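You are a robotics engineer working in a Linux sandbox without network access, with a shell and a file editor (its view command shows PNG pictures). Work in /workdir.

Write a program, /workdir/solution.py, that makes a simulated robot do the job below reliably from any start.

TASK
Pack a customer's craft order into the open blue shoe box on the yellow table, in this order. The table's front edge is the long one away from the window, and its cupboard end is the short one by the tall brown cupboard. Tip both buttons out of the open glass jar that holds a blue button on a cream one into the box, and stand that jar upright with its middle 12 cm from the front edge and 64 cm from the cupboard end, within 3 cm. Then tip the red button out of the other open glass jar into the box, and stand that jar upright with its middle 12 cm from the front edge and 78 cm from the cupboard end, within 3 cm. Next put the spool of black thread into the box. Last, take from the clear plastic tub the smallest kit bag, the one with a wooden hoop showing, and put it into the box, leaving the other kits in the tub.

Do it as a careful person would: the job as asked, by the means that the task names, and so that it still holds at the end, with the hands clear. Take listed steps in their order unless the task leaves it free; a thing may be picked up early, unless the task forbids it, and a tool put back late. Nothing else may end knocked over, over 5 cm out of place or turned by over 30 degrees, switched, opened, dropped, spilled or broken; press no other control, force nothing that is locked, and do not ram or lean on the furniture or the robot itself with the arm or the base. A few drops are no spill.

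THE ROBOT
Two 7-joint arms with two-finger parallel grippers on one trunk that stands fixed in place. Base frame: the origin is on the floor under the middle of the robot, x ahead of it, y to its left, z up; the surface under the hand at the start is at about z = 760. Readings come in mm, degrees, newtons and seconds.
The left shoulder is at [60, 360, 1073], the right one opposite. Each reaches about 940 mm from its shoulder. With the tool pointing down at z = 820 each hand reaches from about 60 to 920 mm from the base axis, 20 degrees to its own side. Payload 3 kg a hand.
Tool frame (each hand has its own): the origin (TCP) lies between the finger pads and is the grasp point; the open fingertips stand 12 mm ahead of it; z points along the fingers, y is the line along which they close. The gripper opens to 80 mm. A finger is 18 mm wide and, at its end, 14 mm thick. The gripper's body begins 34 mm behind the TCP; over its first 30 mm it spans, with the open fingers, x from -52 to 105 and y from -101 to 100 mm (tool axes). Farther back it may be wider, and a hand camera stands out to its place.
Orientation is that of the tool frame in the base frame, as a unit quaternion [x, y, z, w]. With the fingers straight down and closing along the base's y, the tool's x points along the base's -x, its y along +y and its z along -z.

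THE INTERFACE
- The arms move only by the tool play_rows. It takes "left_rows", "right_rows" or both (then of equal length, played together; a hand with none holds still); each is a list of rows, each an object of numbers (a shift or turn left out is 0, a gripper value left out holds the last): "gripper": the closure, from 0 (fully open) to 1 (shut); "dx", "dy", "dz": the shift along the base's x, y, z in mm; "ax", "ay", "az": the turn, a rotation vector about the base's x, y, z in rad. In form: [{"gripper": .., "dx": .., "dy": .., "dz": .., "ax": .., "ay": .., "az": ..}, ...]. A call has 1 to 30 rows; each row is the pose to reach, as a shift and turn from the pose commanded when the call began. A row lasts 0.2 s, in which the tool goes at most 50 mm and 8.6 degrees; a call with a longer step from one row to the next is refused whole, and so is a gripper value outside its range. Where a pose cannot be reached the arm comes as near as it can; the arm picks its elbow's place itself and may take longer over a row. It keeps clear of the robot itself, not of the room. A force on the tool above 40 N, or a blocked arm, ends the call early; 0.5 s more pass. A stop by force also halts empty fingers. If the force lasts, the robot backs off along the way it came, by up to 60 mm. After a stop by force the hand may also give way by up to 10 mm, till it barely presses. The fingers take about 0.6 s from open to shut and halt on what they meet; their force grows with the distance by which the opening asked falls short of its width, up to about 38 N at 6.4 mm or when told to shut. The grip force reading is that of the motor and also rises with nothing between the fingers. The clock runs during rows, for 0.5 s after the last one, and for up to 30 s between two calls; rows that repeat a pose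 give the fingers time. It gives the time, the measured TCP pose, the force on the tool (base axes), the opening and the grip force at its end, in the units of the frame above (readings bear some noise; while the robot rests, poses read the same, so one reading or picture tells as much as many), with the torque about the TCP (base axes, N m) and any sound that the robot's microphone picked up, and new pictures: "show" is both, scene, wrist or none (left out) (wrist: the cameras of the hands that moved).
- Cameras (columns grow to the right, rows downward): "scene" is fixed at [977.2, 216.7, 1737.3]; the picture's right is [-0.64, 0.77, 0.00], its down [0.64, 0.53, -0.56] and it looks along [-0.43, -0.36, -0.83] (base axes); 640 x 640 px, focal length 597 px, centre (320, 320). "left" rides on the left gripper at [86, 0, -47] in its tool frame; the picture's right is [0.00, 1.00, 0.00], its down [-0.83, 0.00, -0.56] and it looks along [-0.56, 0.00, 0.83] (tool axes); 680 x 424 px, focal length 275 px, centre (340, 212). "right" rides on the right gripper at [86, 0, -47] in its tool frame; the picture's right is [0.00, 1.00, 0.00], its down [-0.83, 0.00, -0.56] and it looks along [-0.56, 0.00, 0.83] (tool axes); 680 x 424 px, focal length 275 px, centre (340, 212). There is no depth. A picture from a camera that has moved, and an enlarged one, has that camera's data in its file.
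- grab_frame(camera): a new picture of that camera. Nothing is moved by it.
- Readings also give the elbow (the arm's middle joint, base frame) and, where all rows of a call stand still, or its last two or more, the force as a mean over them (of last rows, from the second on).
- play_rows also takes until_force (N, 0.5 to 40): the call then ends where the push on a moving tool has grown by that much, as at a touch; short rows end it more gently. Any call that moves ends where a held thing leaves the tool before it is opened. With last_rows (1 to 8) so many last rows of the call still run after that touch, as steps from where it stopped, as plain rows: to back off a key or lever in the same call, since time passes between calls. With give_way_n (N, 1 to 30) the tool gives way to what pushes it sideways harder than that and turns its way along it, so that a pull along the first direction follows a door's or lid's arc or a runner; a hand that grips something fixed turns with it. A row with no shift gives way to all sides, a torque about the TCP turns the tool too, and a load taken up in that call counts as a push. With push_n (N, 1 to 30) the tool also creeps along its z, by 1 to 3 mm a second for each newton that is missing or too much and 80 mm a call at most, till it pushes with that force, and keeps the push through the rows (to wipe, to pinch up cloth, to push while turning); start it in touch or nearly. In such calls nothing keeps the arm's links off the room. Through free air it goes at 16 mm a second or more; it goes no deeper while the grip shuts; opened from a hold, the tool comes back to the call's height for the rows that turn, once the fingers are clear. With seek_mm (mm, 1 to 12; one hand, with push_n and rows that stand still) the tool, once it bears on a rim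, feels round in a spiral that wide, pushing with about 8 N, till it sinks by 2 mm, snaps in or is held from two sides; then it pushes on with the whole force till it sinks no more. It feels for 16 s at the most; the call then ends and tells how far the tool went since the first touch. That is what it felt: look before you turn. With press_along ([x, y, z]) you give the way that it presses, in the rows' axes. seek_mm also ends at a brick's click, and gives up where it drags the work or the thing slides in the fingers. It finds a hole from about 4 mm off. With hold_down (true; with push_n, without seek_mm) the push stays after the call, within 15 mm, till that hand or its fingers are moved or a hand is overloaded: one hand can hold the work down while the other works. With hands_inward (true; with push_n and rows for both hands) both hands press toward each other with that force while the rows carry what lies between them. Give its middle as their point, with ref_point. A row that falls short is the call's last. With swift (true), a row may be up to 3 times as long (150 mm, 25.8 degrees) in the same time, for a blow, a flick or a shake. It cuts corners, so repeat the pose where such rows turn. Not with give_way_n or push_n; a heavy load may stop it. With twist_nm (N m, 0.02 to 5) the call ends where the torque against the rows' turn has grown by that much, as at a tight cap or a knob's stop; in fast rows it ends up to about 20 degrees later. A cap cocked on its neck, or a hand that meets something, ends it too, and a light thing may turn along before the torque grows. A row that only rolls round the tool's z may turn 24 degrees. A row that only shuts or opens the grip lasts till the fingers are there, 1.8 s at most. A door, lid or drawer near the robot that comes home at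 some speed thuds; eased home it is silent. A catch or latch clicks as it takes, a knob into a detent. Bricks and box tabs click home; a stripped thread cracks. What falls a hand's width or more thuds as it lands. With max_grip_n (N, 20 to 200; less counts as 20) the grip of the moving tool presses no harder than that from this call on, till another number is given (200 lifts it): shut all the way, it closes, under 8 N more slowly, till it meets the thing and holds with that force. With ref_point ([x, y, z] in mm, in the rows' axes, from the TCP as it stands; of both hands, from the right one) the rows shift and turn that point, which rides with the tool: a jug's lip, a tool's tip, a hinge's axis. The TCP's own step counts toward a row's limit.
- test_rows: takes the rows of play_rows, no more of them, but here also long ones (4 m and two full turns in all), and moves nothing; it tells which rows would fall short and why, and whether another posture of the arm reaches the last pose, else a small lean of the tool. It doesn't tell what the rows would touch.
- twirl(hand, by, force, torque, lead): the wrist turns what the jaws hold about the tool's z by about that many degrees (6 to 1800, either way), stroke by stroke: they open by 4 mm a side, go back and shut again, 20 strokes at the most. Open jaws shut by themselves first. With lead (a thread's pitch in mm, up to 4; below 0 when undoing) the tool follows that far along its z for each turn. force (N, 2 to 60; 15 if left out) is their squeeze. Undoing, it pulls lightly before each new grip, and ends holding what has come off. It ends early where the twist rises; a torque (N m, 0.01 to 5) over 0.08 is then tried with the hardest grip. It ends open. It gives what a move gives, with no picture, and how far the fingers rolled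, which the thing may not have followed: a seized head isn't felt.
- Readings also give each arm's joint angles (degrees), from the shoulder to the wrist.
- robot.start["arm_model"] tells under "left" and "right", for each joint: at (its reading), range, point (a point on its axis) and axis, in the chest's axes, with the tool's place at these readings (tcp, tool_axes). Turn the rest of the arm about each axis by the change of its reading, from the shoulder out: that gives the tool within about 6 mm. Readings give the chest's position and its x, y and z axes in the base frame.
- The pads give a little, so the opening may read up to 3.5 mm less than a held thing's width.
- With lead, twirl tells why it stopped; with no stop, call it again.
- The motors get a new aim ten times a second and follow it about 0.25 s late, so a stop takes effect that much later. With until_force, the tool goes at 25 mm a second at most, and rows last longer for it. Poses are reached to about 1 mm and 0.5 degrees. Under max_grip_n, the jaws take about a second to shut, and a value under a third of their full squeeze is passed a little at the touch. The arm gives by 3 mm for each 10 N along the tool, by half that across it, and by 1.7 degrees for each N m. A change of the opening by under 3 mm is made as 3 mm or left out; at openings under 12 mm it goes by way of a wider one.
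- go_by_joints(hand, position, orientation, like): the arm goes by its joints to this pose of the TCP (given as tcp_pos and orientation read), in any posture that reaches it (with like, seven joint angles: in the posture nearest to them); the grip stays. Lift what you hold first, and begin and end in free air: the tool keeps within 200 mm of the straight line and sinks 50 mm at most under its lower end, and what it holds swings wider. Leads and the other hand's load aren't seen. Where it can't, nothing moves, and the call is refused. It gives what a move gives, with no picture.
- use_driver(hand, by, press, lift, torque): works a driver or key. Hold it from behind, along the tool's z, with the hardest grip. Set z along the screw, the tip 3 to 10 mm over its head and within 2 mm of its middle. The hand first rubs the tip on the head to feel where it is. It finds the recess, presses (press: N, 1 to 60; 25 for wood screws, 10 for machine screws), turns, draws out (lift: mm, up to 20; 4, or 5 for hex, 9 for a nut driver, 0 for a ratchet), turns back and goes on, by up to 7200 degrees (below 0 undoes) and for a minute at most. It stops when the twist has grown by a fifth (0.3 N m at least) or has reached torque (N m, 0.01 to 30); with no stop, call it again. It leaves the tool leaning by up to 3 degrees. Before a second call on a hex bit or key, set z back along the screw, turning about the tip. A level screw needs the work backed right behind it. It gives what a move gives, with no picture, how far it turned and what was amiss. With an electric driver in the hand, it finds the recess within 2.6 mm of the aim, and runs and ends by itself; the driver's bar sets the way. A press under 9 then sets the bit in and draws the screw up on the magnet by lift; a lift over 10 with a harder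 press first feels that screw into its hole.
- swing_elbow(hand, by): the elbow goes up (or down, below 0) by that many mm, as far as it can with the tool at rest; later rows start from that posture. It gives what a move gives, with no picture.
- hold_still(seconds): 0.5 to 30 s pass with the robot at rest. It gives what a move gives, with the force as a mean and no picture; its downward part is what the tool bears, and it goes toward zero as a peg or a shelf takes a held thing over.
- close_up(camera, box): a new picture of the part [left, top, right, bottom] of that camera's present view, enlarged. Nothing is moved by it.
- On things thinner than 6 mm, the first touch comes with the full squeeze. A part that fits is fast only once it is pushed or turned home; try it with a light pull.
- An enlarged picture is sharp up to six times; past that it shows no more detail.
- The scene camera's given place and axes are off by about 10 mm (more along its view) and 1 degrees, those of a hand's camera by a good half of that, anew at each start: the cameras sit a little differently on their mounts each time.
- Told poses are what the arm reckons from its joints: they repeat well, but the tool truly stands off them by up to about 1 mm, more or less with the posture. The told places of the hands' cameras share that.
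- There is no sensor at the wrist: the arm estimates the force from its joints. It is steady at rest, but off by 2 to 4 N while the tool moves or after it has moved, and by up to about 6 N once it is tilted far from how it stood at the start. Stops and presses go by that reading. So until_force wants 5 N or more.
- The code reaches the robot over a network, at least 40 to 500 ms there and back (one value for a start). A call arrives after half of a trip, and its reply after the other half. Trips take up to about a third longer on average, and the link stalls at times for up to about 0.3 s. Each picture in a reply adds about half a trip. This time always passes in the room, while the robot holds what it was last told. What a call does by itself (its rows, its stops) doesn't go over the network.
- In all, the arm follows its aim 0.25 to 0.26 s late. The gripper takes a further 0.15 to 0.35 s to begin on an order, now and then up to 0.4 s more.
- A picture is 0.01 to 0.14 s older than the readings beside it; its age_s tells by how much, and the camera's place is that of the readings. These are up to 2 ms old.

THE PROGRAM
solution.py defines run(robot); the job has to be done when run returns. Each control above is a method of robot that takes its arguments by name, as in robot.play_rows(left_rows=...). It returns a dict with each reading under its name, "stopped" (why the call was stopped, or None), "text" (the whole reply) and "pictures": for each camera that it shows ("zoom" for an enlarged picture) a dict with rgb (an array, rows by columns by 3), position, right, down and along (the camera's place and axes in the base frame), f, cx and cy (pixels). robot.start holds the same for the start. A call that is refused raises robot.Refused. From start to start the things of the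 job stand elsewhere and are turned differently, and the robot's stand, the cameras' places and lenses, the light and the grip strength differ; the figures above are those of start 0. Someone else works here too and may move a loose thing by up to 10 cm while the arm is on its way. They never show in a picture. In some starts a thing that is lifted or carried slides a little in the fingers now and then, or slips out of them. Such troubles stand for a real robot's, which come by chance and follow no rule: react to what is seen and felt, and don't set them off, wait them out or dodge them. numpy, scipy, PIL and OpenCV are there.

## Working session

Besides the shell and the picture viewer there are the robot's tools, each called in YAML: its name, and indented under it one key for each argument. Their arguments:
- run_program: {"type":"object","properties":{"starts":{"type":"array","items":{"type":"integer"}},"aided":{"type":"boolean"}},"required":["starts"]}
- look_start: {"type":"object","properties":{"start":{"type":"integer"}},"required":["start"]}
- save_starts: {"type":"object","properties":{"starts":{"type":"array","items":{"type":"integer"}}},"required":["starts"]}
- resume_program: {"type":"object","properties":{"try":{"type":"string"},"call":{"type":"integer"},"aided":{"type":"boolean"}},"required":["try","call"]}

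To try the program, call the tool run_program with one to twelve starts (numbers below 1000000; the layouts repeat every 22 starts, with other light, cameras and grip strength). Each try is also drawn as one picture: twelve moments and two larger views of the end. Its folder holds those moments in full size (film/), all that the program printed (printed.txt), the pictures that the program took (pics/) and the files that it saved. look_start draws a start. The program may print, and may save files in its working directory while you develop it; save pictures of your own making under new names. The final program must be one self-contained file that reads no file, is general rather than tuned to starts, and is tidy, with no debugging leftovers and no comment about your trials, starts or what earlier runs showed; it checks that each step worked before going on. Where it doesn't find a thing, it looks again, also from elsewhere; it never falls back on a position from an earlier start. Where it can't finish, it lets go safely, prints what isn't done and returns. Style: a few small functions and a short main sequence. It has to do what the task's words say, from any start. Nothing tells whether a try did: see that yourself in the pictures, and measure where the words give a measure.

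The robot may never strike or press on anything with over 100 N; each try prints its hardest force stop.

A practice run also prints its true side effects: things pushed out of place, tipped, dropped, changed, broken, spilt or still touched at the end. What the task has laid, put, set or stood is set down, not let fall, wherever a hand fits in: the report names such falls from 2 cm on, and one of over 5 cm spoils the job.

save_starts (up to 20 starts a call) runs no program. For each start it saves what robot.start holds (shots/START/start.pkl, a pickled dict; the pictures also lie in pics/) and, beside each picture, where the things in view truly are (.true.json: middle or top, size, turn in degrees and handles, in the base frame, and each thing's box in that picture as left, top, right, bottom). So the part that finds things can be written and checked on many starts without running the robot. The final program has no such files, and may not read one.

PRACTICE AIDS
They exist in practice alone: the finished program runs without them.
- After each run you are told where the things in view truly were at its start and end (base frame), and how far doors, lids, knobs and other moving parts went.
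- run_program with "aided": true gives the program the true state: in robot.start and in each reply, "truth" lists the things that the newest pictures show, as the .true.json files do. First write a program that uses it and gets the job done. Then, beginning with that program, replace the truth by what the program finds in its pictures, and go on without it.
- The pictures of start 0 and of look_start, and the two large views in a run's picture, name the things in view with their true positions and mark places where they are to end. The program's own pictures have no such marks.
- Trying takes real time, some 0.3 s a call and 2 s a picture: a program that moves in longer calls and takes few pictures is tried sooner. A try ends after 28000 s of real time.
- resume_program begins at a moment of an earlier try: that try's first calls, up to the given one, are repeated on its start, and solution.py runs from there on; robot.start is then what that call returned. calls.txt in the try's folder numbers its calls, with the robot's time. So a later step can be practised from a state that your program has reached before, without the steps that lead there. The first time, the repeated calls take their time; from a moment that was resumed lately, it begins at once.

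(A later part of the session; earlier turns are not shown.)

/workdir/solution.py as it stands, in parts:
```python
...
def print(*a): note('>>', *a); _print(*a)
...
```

run_program:
  starts: [107,123,124,125,126,127,128,129,132,133,134,135]
  aided: true

```text
start 107: the program ran to its end; ended at 289 s after 162 calls; force stops 0; side effects: none; picture: runs/049_start107/film.png
truly, at the start (base frame, mm): tall jam jar middle [650.0, 170.0, 804.0], turned -90.0 degrees; shoe box middle [530.0, -130.0, 818.0], turned -90.0 degrees; coat button middle [650.0, 170.0, 771.0], turned -90.0 degrees; yellow table top [550.0, 370.0, 760.0], turned -90.0 degrees; tall jam jar middle [690.0, 300.0, 804.0], turned -90.0 degrees; coat button middle [690.0, 300.0, 766.0], turned -90.0 degrees; thread spool middle [787.0, -8.0, 781.0], turned -101.0 degrees; stock shoe box top [530.0, -130.0, 764.0], turned -90.0 degrees; dream catcher kit middle [759.0, -364.0, 860.0], turned -90.0 degrees
truly, at the end (base frame, mm): tall jam jar middle [504.0, 146.0, 804.0], turned -90.0 degrees; shoe box middle [530.0, -130.0, 818.0], turned -90.0 degrees; coat button middle [567.0, -152.0, 766.0], turned -69.0 degrees; coat button middle [581.0, -4.0, 778.0], turned -40.0 degrees; yellow table top [550.0, 370.0, 760.0], turned -90.0 degrees; tall jam jar middle [507.0, 288.0, 804.0], turned -90.0 degrees; coat button middle [555.0, -193.0, 766.0], turned -159.0 degrees; thread spool middle [554.0, -80.0, 785.0], turned -141.0 degrees; stock shoe box top [530.0, -130.0, 764.0], turned -90.0 degrees; dream catcher kit middle [526.0, -178.0, 775.0]; scratch art kit middle [783.0, -368.0, 867.0], turned -91.0 degrees; colouring kit middle [813.0, -333.0, 891.0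], turned -91.0 degrees
truly, parts that move: button tin lid turns from 0 (shut) to 110 (open) degrees: -0 at the start, -0 to -0 on the way, -0 at the end
Done: finding the things
Done: emptying and standing the first jar
Done: emptying and standing the second jar
Mishap: the spool is not where it was
Done: packing the spool
Done: packing the kit

start 123: the program ran to its end; ended at 279 s after 150 calls; force stops 0; side effects: none; picture: runs/049_start123/film.png
truly, at the start (base frame, mm): tall jam jar middle [650.0, 170.0, 804.0], turned -90.0 degrees; shoe box middle [530.0, -130.0, 818.0], turned -90.0 degrees; coat button middle [650.0, 170.0, 771.0], turned -90.0 degrees; yellow table top [550.0, 370.0, 760.0], turned -90.0 degrees; tall jam jar middle [690.0, 300.0, 804.0], turned -90.0 degrees; coat button middle [690.0, 300.0, 766.0], turned -90.0 degrees; thread spool middle [773.0, 79.0, 781.0], turned -102.0 degrees; stock shoe box top [530.0, -130.0, 764.0], turned -90.0 degrees; dream catcher kit middle [759.0, -364.0, 860.0], turned -90.0 degrees; colouring kit middle [813.0, -334.0, 891.0], turned -91.0 degrees; scratch art kit middle [783.0, -368.0, 867.0], turned -91.0 degrees
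truly, at the end (base frame, mm): tall jam jar middle [505.0, 148.0, 804.0], turned -90.0 degrees; shoe box middle [530.0, -130.0, 818.0], turned -90.0 degrees; coat button middle [555.0, -167.0, 766.0], turned -88.0 degrees; coat button middle [565.0, -199.0, 766.0], turned 70.0 degrees; yellow table top [550.0, 370.0, 760.0], turned -90.0 degrees; tall jam jar middle [507.0, 281.0, 804.0], turned -90.0 degrees; coat button middle [614.0, -83.0, 778.0], turned 63.0 degrees; thread spool middle [558.0, -67.0, 785.0], turned -94.0 degrees; stock shoe box top [530.0, -130.0, 764.0], turned -90.0 degrees; dream catcher kit middle [522.0, -165.0, 775.0]; scratch art kit middle [783.0, -368.0, 867.0], turned -91.0 degrees; colouring kit middle [813.0, -333.0, 891.0], turned -91.0 degrees
truly, parts that move: button tin lid turns from 0 (shut) to 110 (open) degrees: -0 at the start, -0 to -0 on the way, -0 at the end
Done: finding the things
Mishap: stopped in row 5 (left hand): the held thing left the tool; the commanded pose is now the measured one
Done: emptying and standing the first jar
Done: emptying and standing the second jar
Done: packing the spool
Done: packing the kit

start 124: the program ran to its end; ended at 250 s after 132 calls; force stops 0; side effects: none; picture: runs/049_start124/film.png
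truly, at the start (base frame, mm): tall jam jar middle [650.0, 220.0, 804.0], turned -90.0 degrees; shoe box middle [530.0, -80.0, 818.0], turned -90.0 degrees; coat button middle [650.0, 220.0, 771.0], turned -90.0 degrees; yellow table top [550.0, 420.0, 760.0], turned -90.0 degrees; tall jam jar middle [690.0, 350.0, 804.0], turned -90.0 degrees; coat button middle [690.0, 350.0, 766.0], turned -90.0 degrees; thread spool middle [711.0, 78.0, 781.0], turned -134.0 degrees; stock shoe box top [530.0, -80.0, 764.0], turned -90.0 degrees; dream catcher kit middle [759.0, -314.0, 860.0], turned -90.0 degrees
truly, at the end (base frame, mm): tall jam jar middle [507.0, 195.0, 804.0], turned -90.0 degrees; shoe box middle [530.0, -80.0, 818.0], turned -90.0 degrees; coat button middle [606.0, 58.0, 766.0], turned 63.0 degrees; coat button middle [566.0, -139.0, 766.0], turned 17.0 degrees; yellow table top [550.0, 420.0, 760.0], turned -90.0 degrees; tall jam jar middle [509.0, 336.0, 804.0], turned -90.0 degrees; coat button middle [587.0, -86.0, 766.0], turned -57.0 degrees; thread spool middle [559.0, -33.0, 785.0], turned -6.0 degrees; stock shoe box top [530.0, -80.0, 764.0], turned -90.0 degrees; dream catcher kit middle [544.0, -132.0, 776.0]; scratch art kit middle [783.0, -318.0, 867.0], turned -91.0 degrees; colouring kit middle [813.0, -283.0, 891.0], turned -91.0 degrees
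truly, parts that move: left stock cupboard door turns from 0 (shut) to 92 (open) degrees: 0 at the start, 0 to 0 on the way, 0 at the end
Done: finding the things
Done: emptying and standing the first jar
Done: emptying and standing the second jar
Done: packing the spool
Done: packing the kit

start 125: the program ran to its end; ended at 296 s after 133 calls; force stops 0; side effects: none; picture: runs/049_start125/film.png
truly, at the start (base frame, mm): tall jam jar middle [650.0, 220.0, 804.0], turned -90.0 degrees; shoe box middle [530.0, -80.0, 818.0], turned -90.0 degrees; coat button middle [650.0, 220.0, 771.0], turned -90.0 degrees; coat button middle [650.0, 220.0, 766.0], turned -90.0 degrees; yellow table top [550.0, 420.0, 760.0], turned -90.0 degrees; tall jam jar middle [690.0, 350.0, 804.0], turned -90.0 degrees; coat button middle [690.0, 350.0, 766.0], turned -90.0 degrees; thread spool middle [766.0, 118.0, 781.0], turned -132.0 degrees; stock shoe box top [530.0, -80.0, 764.0], turned -90.0 degrees; dream catcher kit middle [759.0, -314.0, 860.0], turned -90.0 degrees; colouring kit middle [813.0, -284.0, 891.0], turned -91.0 degrees; scratch art kit middle [784.0, -318.0, 867.0], turned -91.0 degrees; handwritten price card middle [959.0, -353.0, 1021.0], turned -90.0 degrees; lolly stick kit middle [829.0, -320.0, 871.0], turned -89.0 degrees
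truly, at the end (base frame, mm): tall jam jar middle [505.0, 196.0, 804.0], turned -90.0 degrees; shoe box middle [530.0, -80.0, 818.0], turned -90.0 degrees; coat button middle [544.0, -75.0, 766.0], turned 58.0 degrees; coat button middle [608.0, -48.0, 766.0], turned 80.0 degrees; yellow table top [550.0, 420.0, 760.0], turned -90.0 degrees; tall jam jar middle [505.0, 338.0, 804.0], turned -90.0 degrees; coat button middle [444.0, -45.0, 778.0], turned 70.0 degrees; thread spool middle [560.0, -24.0, 785.0], turned -118.0 degrees; stock shoe box top [530.0, -80.0, 764.0], turned -90.0 degrees; dream catcher kit middle [523.0, -116.0, 776.0]; scratch art kit middle [783.0, -318.0, 867.0], turned -91.0 degrees; colouring kit middle [813.0, -283.0, 891.0], turned -91.0 degrees
truly, parts that move: left stock cupboard door turns from 0 (shut) to 92 (open) degrees: 0 at the start, 0 to 0 on the way, 0 at the end; button tin lid turns from 0 (shut) to 110 (open) degrees: -0 at the start, -0 to -0 on the way, -0 at the end
Done: finding the things
Done: emptying and standing the first jar
Done: emptying and standing the second jar
Done: packing the spool
Done: packing the kit

start 126: the program ran to its end; ended at 262 s after 132 calls; force stops 0; side effects: none; picture: runs/049_start126/film.png
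truly, at the start (base frame, mm): tall jam jar middle [650.0, 170.0, 804.0], turned -90.0 degrees; shoe box middle [530.0, -130.0, 818.0], turned -90.0 degrees; coat button middle [650.0, 170.0, 771.0], turned -90.0 degrees; coat button middle [650.0, 170.0, 766.0], turned -90.0 degrees; yellow table top [550.0, 370.0, 760.0], turned -90.0 degrees; tall jam jar middle [690.0, 300.0, 804.0], turned -90.0 degrees; coat button middle [690.0, 300.0, 766.0], turned -90.0 degrees; thread spool middle [703.0, 10.0, 781.0], turned 47.0 degrees; stock shoe box top [530.0, -130.0, 764.0], turned -90.0 degrees; dream catcher kit middle [759.0, -364.0, 860.0], turned -90.0 degrees; colouring kit middle [813.0, -334.0, 891.0], turned -91.0 degrees; scratch art kit middle [783.0, -368.0, 867.0], turned -91.0 degrees; navy fabric pack middle [763.0, -118.0, 773.0], turned -85.0 degrees; lolly stick kit middle [829.0, -370.0, 871.0], turned -89.0 degrees
truly, at the end (base frame, mm): tall jam jar middle [505.0, 147.0, 804.0], turned -90.0 degrees; shoe box middle [530.0, -130.0, 818.0], turned -90.0 degrees; coat button middle [585.0, 2.0, 766.0], turned -37.0 degrees; yellow table top [550.0, 370.0, 760.0], turned -90.0 degrees; tall jam jar middle [506.0, 288.0, 804.0], turned -90.0 degrees; coat button middle [581.0, -181.0, 771.0], turned -113.0 degrees; thread spool middle [561.0, -70.0, 785.0], turned -130.0 degrees; stock shoe box top [530.0, -130.0, 764.0], turned -90.0 degrees; dream catcher kit middle [542.0, -171.0, 783.0]; scratch art kit middle [783.0, -368.0, 867.0], turned -91.0 degrees; colouring kit middle [813.0, -333.0, 891.0], turned -91.0 degrees
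truly, parts that move: kitchen scale tare button slides from 0 (shut) to 2 (open) mm: -0 at the start, -0 to -0 on the way, -0 at the end
Done: finding the things
Done: emptying and standing the first jar
Done: emptying and standing the second jar
Done: packing the spool
Done: packing the kit

start 127: the program ran to its end; ended at 254 s after 133 calls; force stops 0; side effects: none; picture: runs/049_start127/film.png
truly, at the start (base frame, mm): tall jam jar middle [650.0, 220.0, 804.0], turned -90.0 degrees; shoe box middle [530.0, -80.0, 818.0], turned -90.0 degrees; coat button middle [650.0, 220.0, 771.0], turned -90.0 degrees; yellow table top [550.0, 420.0, 760.0], turned -90.0 degrees; tall jam jar middle [690.0, 350.0, 804.0], turned -90.0 degrees; coat button middle [690.0, 350.0, 766.0], turned -90.0 degrees; thread spool middle [699.0, 51.0, 781.0], turned -148.0 degrees; stock shoe box top [530.0, -80.0, 764.0], turned -90.0 degrees; dream catcher kit middle [759.0, -314.0, 860.0], turned -90.0 degrees
truly, at the end (base frame, mm): tall jam jar middle [507.0, 193.0, 804.0], turned -90.0 degrees; shoe box middle [530.0, -80.0, 818.0], turned -90.0 degrees; coat button middle [581.0, -14.0, 766.0], turned -137.0 degrees; coat button middle [598.0, -40.0, 766.0], turned 42.0 degrees; yellow table top [550.0, 420.0, 760.0], turned -90.0 degrees; tall jam jar middle [507.0, 341.0, 804.0], turned -90.0 degrees; coat button middle [585.0, -154.0, 766.0], turned 25.0 degrees; thread spool middle [557.0, -21.0, 788.0], turned 39.0 degrees; stock shoe box top [530.0, -80.0, 764.0], turned -90.0 degrees; dream catcher kit middle [545.0, -132.0, 775.0]; scratch art kit middle [784.0, -318.0, 867.0], turned -91.0 degrees; colouring kit middle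 [813.0, -283.0, 891.0], turned -91.0 degrees
truly, parts that move: left stock cupboard door turns from 0 (shut) to 92 (open) degrees: 0 at the start, 0 to 0 on the way, 0 at the end; kitchen scale tare button slides from 0 (shut) to 2 (open) mm: -0 at the start, -0 to -0 on the way, -0 at the end
Done: finding the things
Done: emptying and standing the first jar
Done: emptying and standing the second jar
Done: packing the spool
Done: packing the kit

start 128: the program ran to its end; ended at 308 s after 132 calls; force stops 0; side effects: none; picture: runs/049_start128/film.png
truly, at the start (base frame, mm): tall jam jar middle [700.0, 220.0, 804.0], turned -90.0 degrees; shoe box middle [580.0, -80.0, 818.0], turned -90.0 degrees; coat button middle [700.0, 220.0, 771.0], turned -90.0 degrees; yellow table top [600.0, 420.0, 760.0], turned -90.0 degrees; tall jam jar middle [740.0, 350.0, 804.0], turned -90.0 degrees; coat button middle [740.0, 350.0, 766.0], turned -90.0 degrees; thread spool middle [741.0, 51.0, 781.0], turned -22.0 degrees; stock shoe box top [580.0, -80.0, 764.0], turned -90.0 degrees; dream catcher kit middle [809.0, -314.0, 860.0], turned -90.0 degrees
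truly, at the end (base frame, mm): tall jam jar middle [555.0, 192.0, 804.0], turned -90.0 degrees; shoe box middle [580.0, -80.0, 818.0], turned -90.0 degrees; coat button middle [610.0, -96.0, 766.0], turned -54.0 degrees; coat button middle [614.0, -150.0, 766.0], turned 156.0 degrees; yellow table top [600.0, 420.0, 760.0], turned -90.0 degrees; tall jam jar middle [554.0, 337.0, 804.0], turned -90.0 degrees; coat button middle [564.0, -219.0, 766.0], turned 8.0 degrees; thread spool middle [600.0, -19.0, 785.0], turned 127.0 degrees; stock shoe box top [580.0, -80.0, 764.0], turned -90.0 degrees; dream catcher kit middle [584.0, -115.0, 784.0]
Done: finding the things
Done: emptying and standing the first jar
Done: emptying and standing the second jar
Done: packing the spool
Done: packing the kit

start 129: the program ran to its end; ended at 255 s after 133 calls; force stops 0; side effects: none; picture: runs/049_start129/film.png
truly, at the start (base frame, mm): tall jam jar middle [650.0, 170.0, 804.0], turned -90.0 degrees; shoe box middle [530.0, -130.0, 818.0], turned -90.0 degrees; coat button middle [650.0, 170.0, 771.0], turned -90.0 degrees; yellow table top [550.0, 370.0, 760.0], turned -90.0 degrees; tall jam jar middle [690.0, 300.0, 804.0], turned -90.0 degrees; coat button middle [690.0, 300.0, 766.0], turned -90.0 degrees; thread spool middle [787.0, -8.0, 781.0], turned -101.0 degrees; stock shoe box top [530.0, -130.0, 764.0], turned -90.0 degrees; dream catcher kit middle [759.0, -364.0, 860.0], turned -90.0 degrees
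truly, at the end (base frame, mm): tall jam jar middle [504.0, 147.0, 804.0], turned -90.0 degrees; shoe box middle [530.0, -130.0, 818.0], turned -90.0 degrees; coat button middle [618.0, -121.0, 778.0], turned -86.0 degrees; coat button middle [528.0, -188.0, 766.0], turned -62.0 degrees; yellow table top [550.0, 370.0, 760.0], turned -90.0 degrees; tall jam jar middle [505.0, 289.0, 804.0], turned -90.0 degrees; coat button middle [560.0, -166.0, 766.0], turned -19.0 degrees; thread spool middle [555.0, -70.0, 785.0], turned -127.0 degrees; stock shoe box top [530.0, -130.0, 764.0], turned -90.0 degrees; dream catcher kit middle [531.0, -167.0, 775.0]; scratch art kit middle [784.0, -368.0, 867.0], turned -91.0 degrees; colouring kit middle [813.0, -333.0, 891.0], turned -91.0 degrees
truly, parts that move: kitchen scale tare button slides from 0 (shut) to 2 (open) mm: -0 at the start, -0 to -0 on the way, -0 at the end
Done: finding the things
Done: emptying and standing the first jar
Done: emptying and standing the second jar
Done: packing the spool
Done: packing the kit

start 132: the program ran to its end; ended at 249 s after 132 calls; force stops 0; side effects: none; picture: runs/049_start132/film.png
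truly, at the start (base frame, mm): tall jam jar middle [650.0, 120.0, 804.0], turned -90.0 degrees; shoe box middle [542.0, -140.0, 818.0], turned 83.0 degrees; coat button middle [650.0, 120.0, 771.0], turned -90.0 degrees; yellow table top [550.0, 320.0, 760.0], turned -90.0 degrees; tall jam jar middle [690.0, 250.0, 804.0], turned -90.0 degrees; coat button middle [690.0, 250.0, 766.0], turned -90.0 degrees; thread spool middle [771.0, 38.0, 781.0], turned -11.0 degrees; stock shoe box top [542.0, -140.0, 764.0], turned 83.0 degrees; dream catcher kit middle [759.0, -414.0, 860.0], turned -90.0 degrees
truly, at the end (base frame, mm): tall jam jar middle [504.0, 96.0, 804.0], turned -90.0 degrees; shoe box middle [542.0, -140.0, 818.0], turned 83.0 degrees; coat button middle [496.0, -178.0, 766.0], turned -58.0 degrees; coat button middle [583.0, -190.0, 766.0], turned 2.0 degrees; yellow table top [550.0, 320.0, 760.0], turned -90.0 degrees; tall jam jar middle [505.0, 236.0, 804.0], turned -90.0 degrees; coat button middle [619.0, -151.0, 766.0], turned -32.0 degrees; thread spool middle [579.0, -92.0, 785.0], turned 5.0 degrees; stock shoe box top [542.0, -140.0, 764.0], turned 83.0 degrees; dream catcher kit middle [530.0, -182.0, 776.0]; colouring kit middle [813.0, -383.0, 891.0], turned -91.0 degrees; scratch art kit middle [783.0, -418.0, 867.0], turned -91.0 degrees
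truly, parts that move: button tin lid turns from 0 (shut) to 110 (open) degrees: -0 at the start, -0 to -0 on the way, -0 at the end
Done: finding the things
Done: emptying and standing the first jar
Done: emptying and standing the second jar
Done: packing the spool
Done: packing the kit

start 133: the program ran to its end; ended at 268 s after 133 calls; force stops 0; side effects: none; picture: runs/049_start133/film.png
truly, at the start (base frame, mm): tall jam jar middle [600.0, 170.0, 804.0], turned -90.0 degrees; shoe box middle [480.0, -130.0, 818.0], turned -90.0 degrees; coat button middle [600.0, 170.0, 771.0], turned -90.0 degrees; coat button middle [600.0, 170.0, 766.0], turned -90.0 degrees; yellow table top [500.0, 370.0, 760.0], turned -90.0 degrees; tall jam jar middle [640.0, 300.0, 804.0], turned -90.0 degrees; coat button middle [640.0, 300.0, 766.0], turned -90.0 degrees; thread spool middle [703.0, 111.0, 781.0], turned 113.0 degrees; stock shoe box top [480.0, -130.0, 764.0], turned -90.0 degrees; dream catcher kit middle [709.0, -364.0, 860.0], turned -90.0 degrees; colouring kit middle [763.0, -334.0, 891.0], turned -91.0 degrees; scratch art kit middle [733.0, -368.0, 867.0], turned -91.0 degrees; lolly stick kit middle [779.0, -370.0, 871.0], turned -89.0 degrees; handwritten price card middle [909.0, -403.0, 1021.0], turned -90.0 degrees
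truly, at the end (base frame, mm): tall jam jar middle [455.0, 146.0, 804.0], turned -90.0 degrees; shoe box middle [480.0, -130.0, 818.0], turned -90.0 degrees; coat button middle [499.0, -149.0, 766.0], turned -84.0 degrees; coat button middle [526.0, -178.0, 766.0], turned -19.0 degrees; yellow table top [500.0, 370.0, 760.0], turned -90.0 degrees; tall jam jar middle [456.0, 286.0, 804.0], turned -90.0 degrees; coat button middle [478.0, -124.0, 766.0], turned 114.0 degrees; thread spool middle [509.0, -78.0, 785.0], turned 135.0 degrees; stock shoe box top [480.0, -130.0, 764.0], turned -90.0 degrees; dream catcher kit middle [487.0, -180.0, 781.0]; colouring kit middle [763.0, -333.0, 891.0], turned -91.0 degrees; scratch art kit middle [733.0, -368.0, 867.0], turned -91.0 degrees; lolly stick kit middle [779.0, -370.0, 871.0], turned -89.0 degrees
truly, parts that move: left stock cupboard door turns from 0 (shut) to 92 (open) degrees: 0 at the start, 0 to 0 on the way, 0 at the end; button tin lid turns from 0 (shut) to 110 (open) degrees: -0 at the start, -0 to -0 on the way, -0 at the end
Done: finding the things
Done: emptying and standing the first jar
Done: emptying and standing the second jar
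Done: packing the spool
Done: packing the kit

start 134: the program ran to its end; ended at 324 s after 144 calls; force stops 0; side effects: none; picture: runs/049_start134/film.png
truly, at the start (base frame, mm): tall jam jar middle [700.0, 170.0, 804.0], turned -90.0 degrees; shoe box middle [591.0, -74.0, 818.0], turned 86.0 degrees; coat button middle [700.0, 170.0, 771.0], turned -90.0 degrees; yellow table top [600.0, 370.0, 760.0], turned -90.0 degrees; tall jam jar middle [740.0, 300.0, 804.0], turned -90.0 degrees; coat button middle [740.0, 300.0, 766.0], turned -90.0 degrees; thread spool middle [797.0, 128.0, 781.0], turned -27.0 degrees; stock shoe box top [591.0, -74.0, 764.0], turned 86.0 degrees; dream catcher kit middle [809.0, -364.0, 860.0], turned -90.0 degrees
truly, at the end (base frame, mm): tall jam jar middle [554.0, 148.0, 804.0], turned -90.0 degrees; shoe box middle [591.0, -74.0, 818.0], turned 86.0 degrees; coat button middle [646.0, -109.0, 766.0], turned -41.0 degrees; coat button middle [642.0, -68.0, 766.0], turned -71.0 degrees; yellow table top [600.0, 370.0, 760.0], turned -90.0 degrees; tall jam jar middle [555.0, 287.0, 804.0], turned -90.0 degrees; coat button middle [640.0, -156.0, 766.0], turned -17.0 degrees; thread spool middle [623.0, -18.0, 785.0], turned 65.0 degrees; stock shoe box top [591.0, -74.0, 764.0], turned 86.0 degrees; dream catcher kit middle [578.0, -112.0, 782.0]
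truly, parts that move: button tin lid turns from 0 (shut) to 110 (open) degrees: -0 at the start, -0 to -0 on the way, -0 at the end
Done: finding the things
Done: emptying and standing the first jar
Done: emptying and standing the second jar
Mishap: the spool is not where it was
Done: packing the spool
Done: packing the kit

start 135: the program ran to its end; ended at 273 s after 133 calls; force stops 0; side effects: none; picture: runs/049_start135/film.png
truly, at the start (base frame, mm): tall jam jar middle [650.0, 120.0, 804.0], turned -90.0 degrees; shoe box middle [548.0, -211.0, 818.0], turned 90.0 degrees; coat button middle [650.0, 120.0, 771.0], turned -90.0 degrees; coat button middle [650.0, 120.0, 766.0], turned -90.0 degrees; yellow table top [550.0, 320.0, 760.0], turned -90.0 degrees; tall jam jar middle [690.0, 250.0, 804.0], turned -90.0 degrees; coat button middle [690.0, 250.0, 766.0], turned -90.0 degrees; thread spool middle [712.0, 50.0, 781.0], turned 129.0 degrees; stock shoe box top [548.0, -211.0, 764.0], turned 90.0 degrees; dream catcher kit middle [759.0, -414.0, 860.0], turned -90.0 degrees; colouring kit middle [813.0, -384.0, 891.0], turned -91.0 degrees; scratch art kit middle [784.0, -418.0, 867.0], turned -91.0 degrees; lolly stick kit middle [830.0, -420.0, 871.0], turned -89.0 degrees
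truly, at the end (base frame, mm): tall jam jar middle [503.0, 100.0, 804.0], turned -90.0 degrees; shoe box middle [548.0, -211.0, 818.0], turned 90.0 degrees; coat button middle [557.0, -222.0, 766.0], turned 175.0 degrees; coat button middle [571.0, -286.0, 766.0], turned 91.0 degrees; yellow table top [550.0, 320.0, 760.0], turned -90.0 degrees; tall jam jar middle [504.0, 238.0, 804.0], turned -90.0 degrees; coat button middle [493.0, -216.0, 766.0], turned 2.0 degrees; thread spool middle [579.0, -159.0, 785.0], turned 127.0 degrees; stock shoe box top [548.0, -211.0, 764.0], turned 90.0 degrees; dream catcher kit middle [557.0, -260.0, 782.0]; colouring kit middle [813.0, -383.0, 891.0], turned -91.0 degrees; scratch art kit middle [784.0, -418.0, 867.0], turned -91.0 degrees
truly, parts that move: kitchen scale tare button slides from 0 (shut) to 2 (open) mm: -0 at the start, -0 to -0 on the way, -0 at the end
Done: finding the things
Done: emptying and standing the first jar
Done: emptying and standing the second jar
Done: packing the spool
Done: packing the kit
```

```bash
cd /workdir && cp p_job.py p_job_049.py && cp p_motion.py p_motion_049.py && for r in 049_start107 049_start134 045_start113; do echo == $r; grep -B9 -A8 "Mishap" runs/$r/log.txt | grep "SPOT\|look\|Mishap" | cut -c1-130; done; echo; grep -c SPOT runs/049_start107/log.txt; grep "SPOT the kit" runs/049_start107/log.txt | cut -c1-100 | tail -22
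```

```text
== 049_start107
#94 find_spool-find look left
    SPOT the spool [785,-7,781,0,0] s=1.11 err=[-2,1]
    SPOT the spool [780,-8,774,152,90] s=0.81 err=[-7,0]
#98 take_spool-confirm look left spool[760,53,781]
    SPOT the spool [786,2,781,0,0] s=0.02 err=[26,-51]
>> Mishap: the spool is not where it was
#103 stand_by-find look left spool[753,68,781]
    SPOT the box [528,-131,876,90,0] s=0.84 err=[-2,-1] dyaw=-0.3
#105 find_spool-find look right
== 049_start134
#78 find_spool-find look left
    SPOT the spool [795,129,781,0,0] s=1.13 err=[-2,1]
    SPOT the spool [789,131,774,143,90] s=0.72 err=[-8,3]
#82 take_spool-confirm look left spool[724,147,781]
    SPOT the spool [790,114,781,0,0] s=0.00 err=[66,-33]
>> Mishap: the spool is not where it was
#87 stand_by-find look right
    SPOT the box [592,-77,876,85,0] s=0.75 err=[1,-3] dyaw=-0.8
#89 find_spool-find look left
== 045_start113
#78 find_spool-find look left
    SPOT the spool [711,52,781,0,0] s=1.11 err=[-1,2]
    SPOT the spool [706,49,774,154,90] s=0.77 err=[-6,-1]
#82 take_spool-confirm look left spool[745,118,781]
    SPOT the spool [708,63,781,0,0] s=0.00 err=[-37,-55]
>> Mishap: the spool is not where it was
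#87 stand_by-find look right
    SPOT the box [550,-215,876,89,0] s=0.82 err=[2,-4] dyaw=-0.6
#89 find_spool-find look left

60
    SPOT the kit with the hoop [753,-353,836,-1,96] s=0.67 err=[-6,11]
    SPOT the kit with the hoop [771,-360,820,52,29] s=0.43 err=[12,4]
    SPOT the kit with the hoop [865,94,785,0,0] s=0.14 err=[106,458]
    SPOT the kit with the hoop [752,-352,836,-1,94] s=0.70 err=[-7,12]
    SPOT the kit with the hoop [773,-355,820,73,15] s=0.30 err=[14,9]
    SPOT the kit with the hoop [845,-338,785,0,0] s=0.14 err=[86,26]
    SPOT the kit with the hoop [753,-352,834,-2,96] s=0.64 err=[-6,12]
    SPOT the kit with the hoop [735,-352,835,1,79] s=0.60 err=[-1,7]
    SPOT the kit with the hoop [771,-348,817,89,-24] s=0.29 err=[12,16]
    SPOT the kit with the hoop [829,-332,785,0,0] s=0.08 err=[70,32]
    SPOT the kit with the hoop [532,-223,839,16,107] s=0.24 err=[6,-45]
    SPOT the kit with the hoop [573,-103,774,180,-35] s=0.28 err=[54,50]
    SPOT the kit with the hoop [520,-220,785,0,0] s=1.00 err=[-6,-42]
```

```bash
cd /workdir && cat p_motion.py p_see.py p_job.py > solution.py && awk 'length>120{print FILENAME": "FNR": "length}' solution.py; wc -l solution.py; python -m pyflakes solution.py 2>&1 | head; grep -n "open(\|pickle\|truth" solution.py; cp solution.py final_v1.py
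cat > judge.py <<'EOF'
import sys,glob
for r in sorted(glob.glob(f'/workdir/runs/{sys.argv[1]}_*'),key=lambda r:int(r.split('start')[1])):
    print(r.split('/')[-1],[l.strip()[:90] for l in open(r+'/printed.txt') if not l.startswith('Done:')])
EOF
```

```text
783 solution.py
python3.13: No module named pyflakes
```

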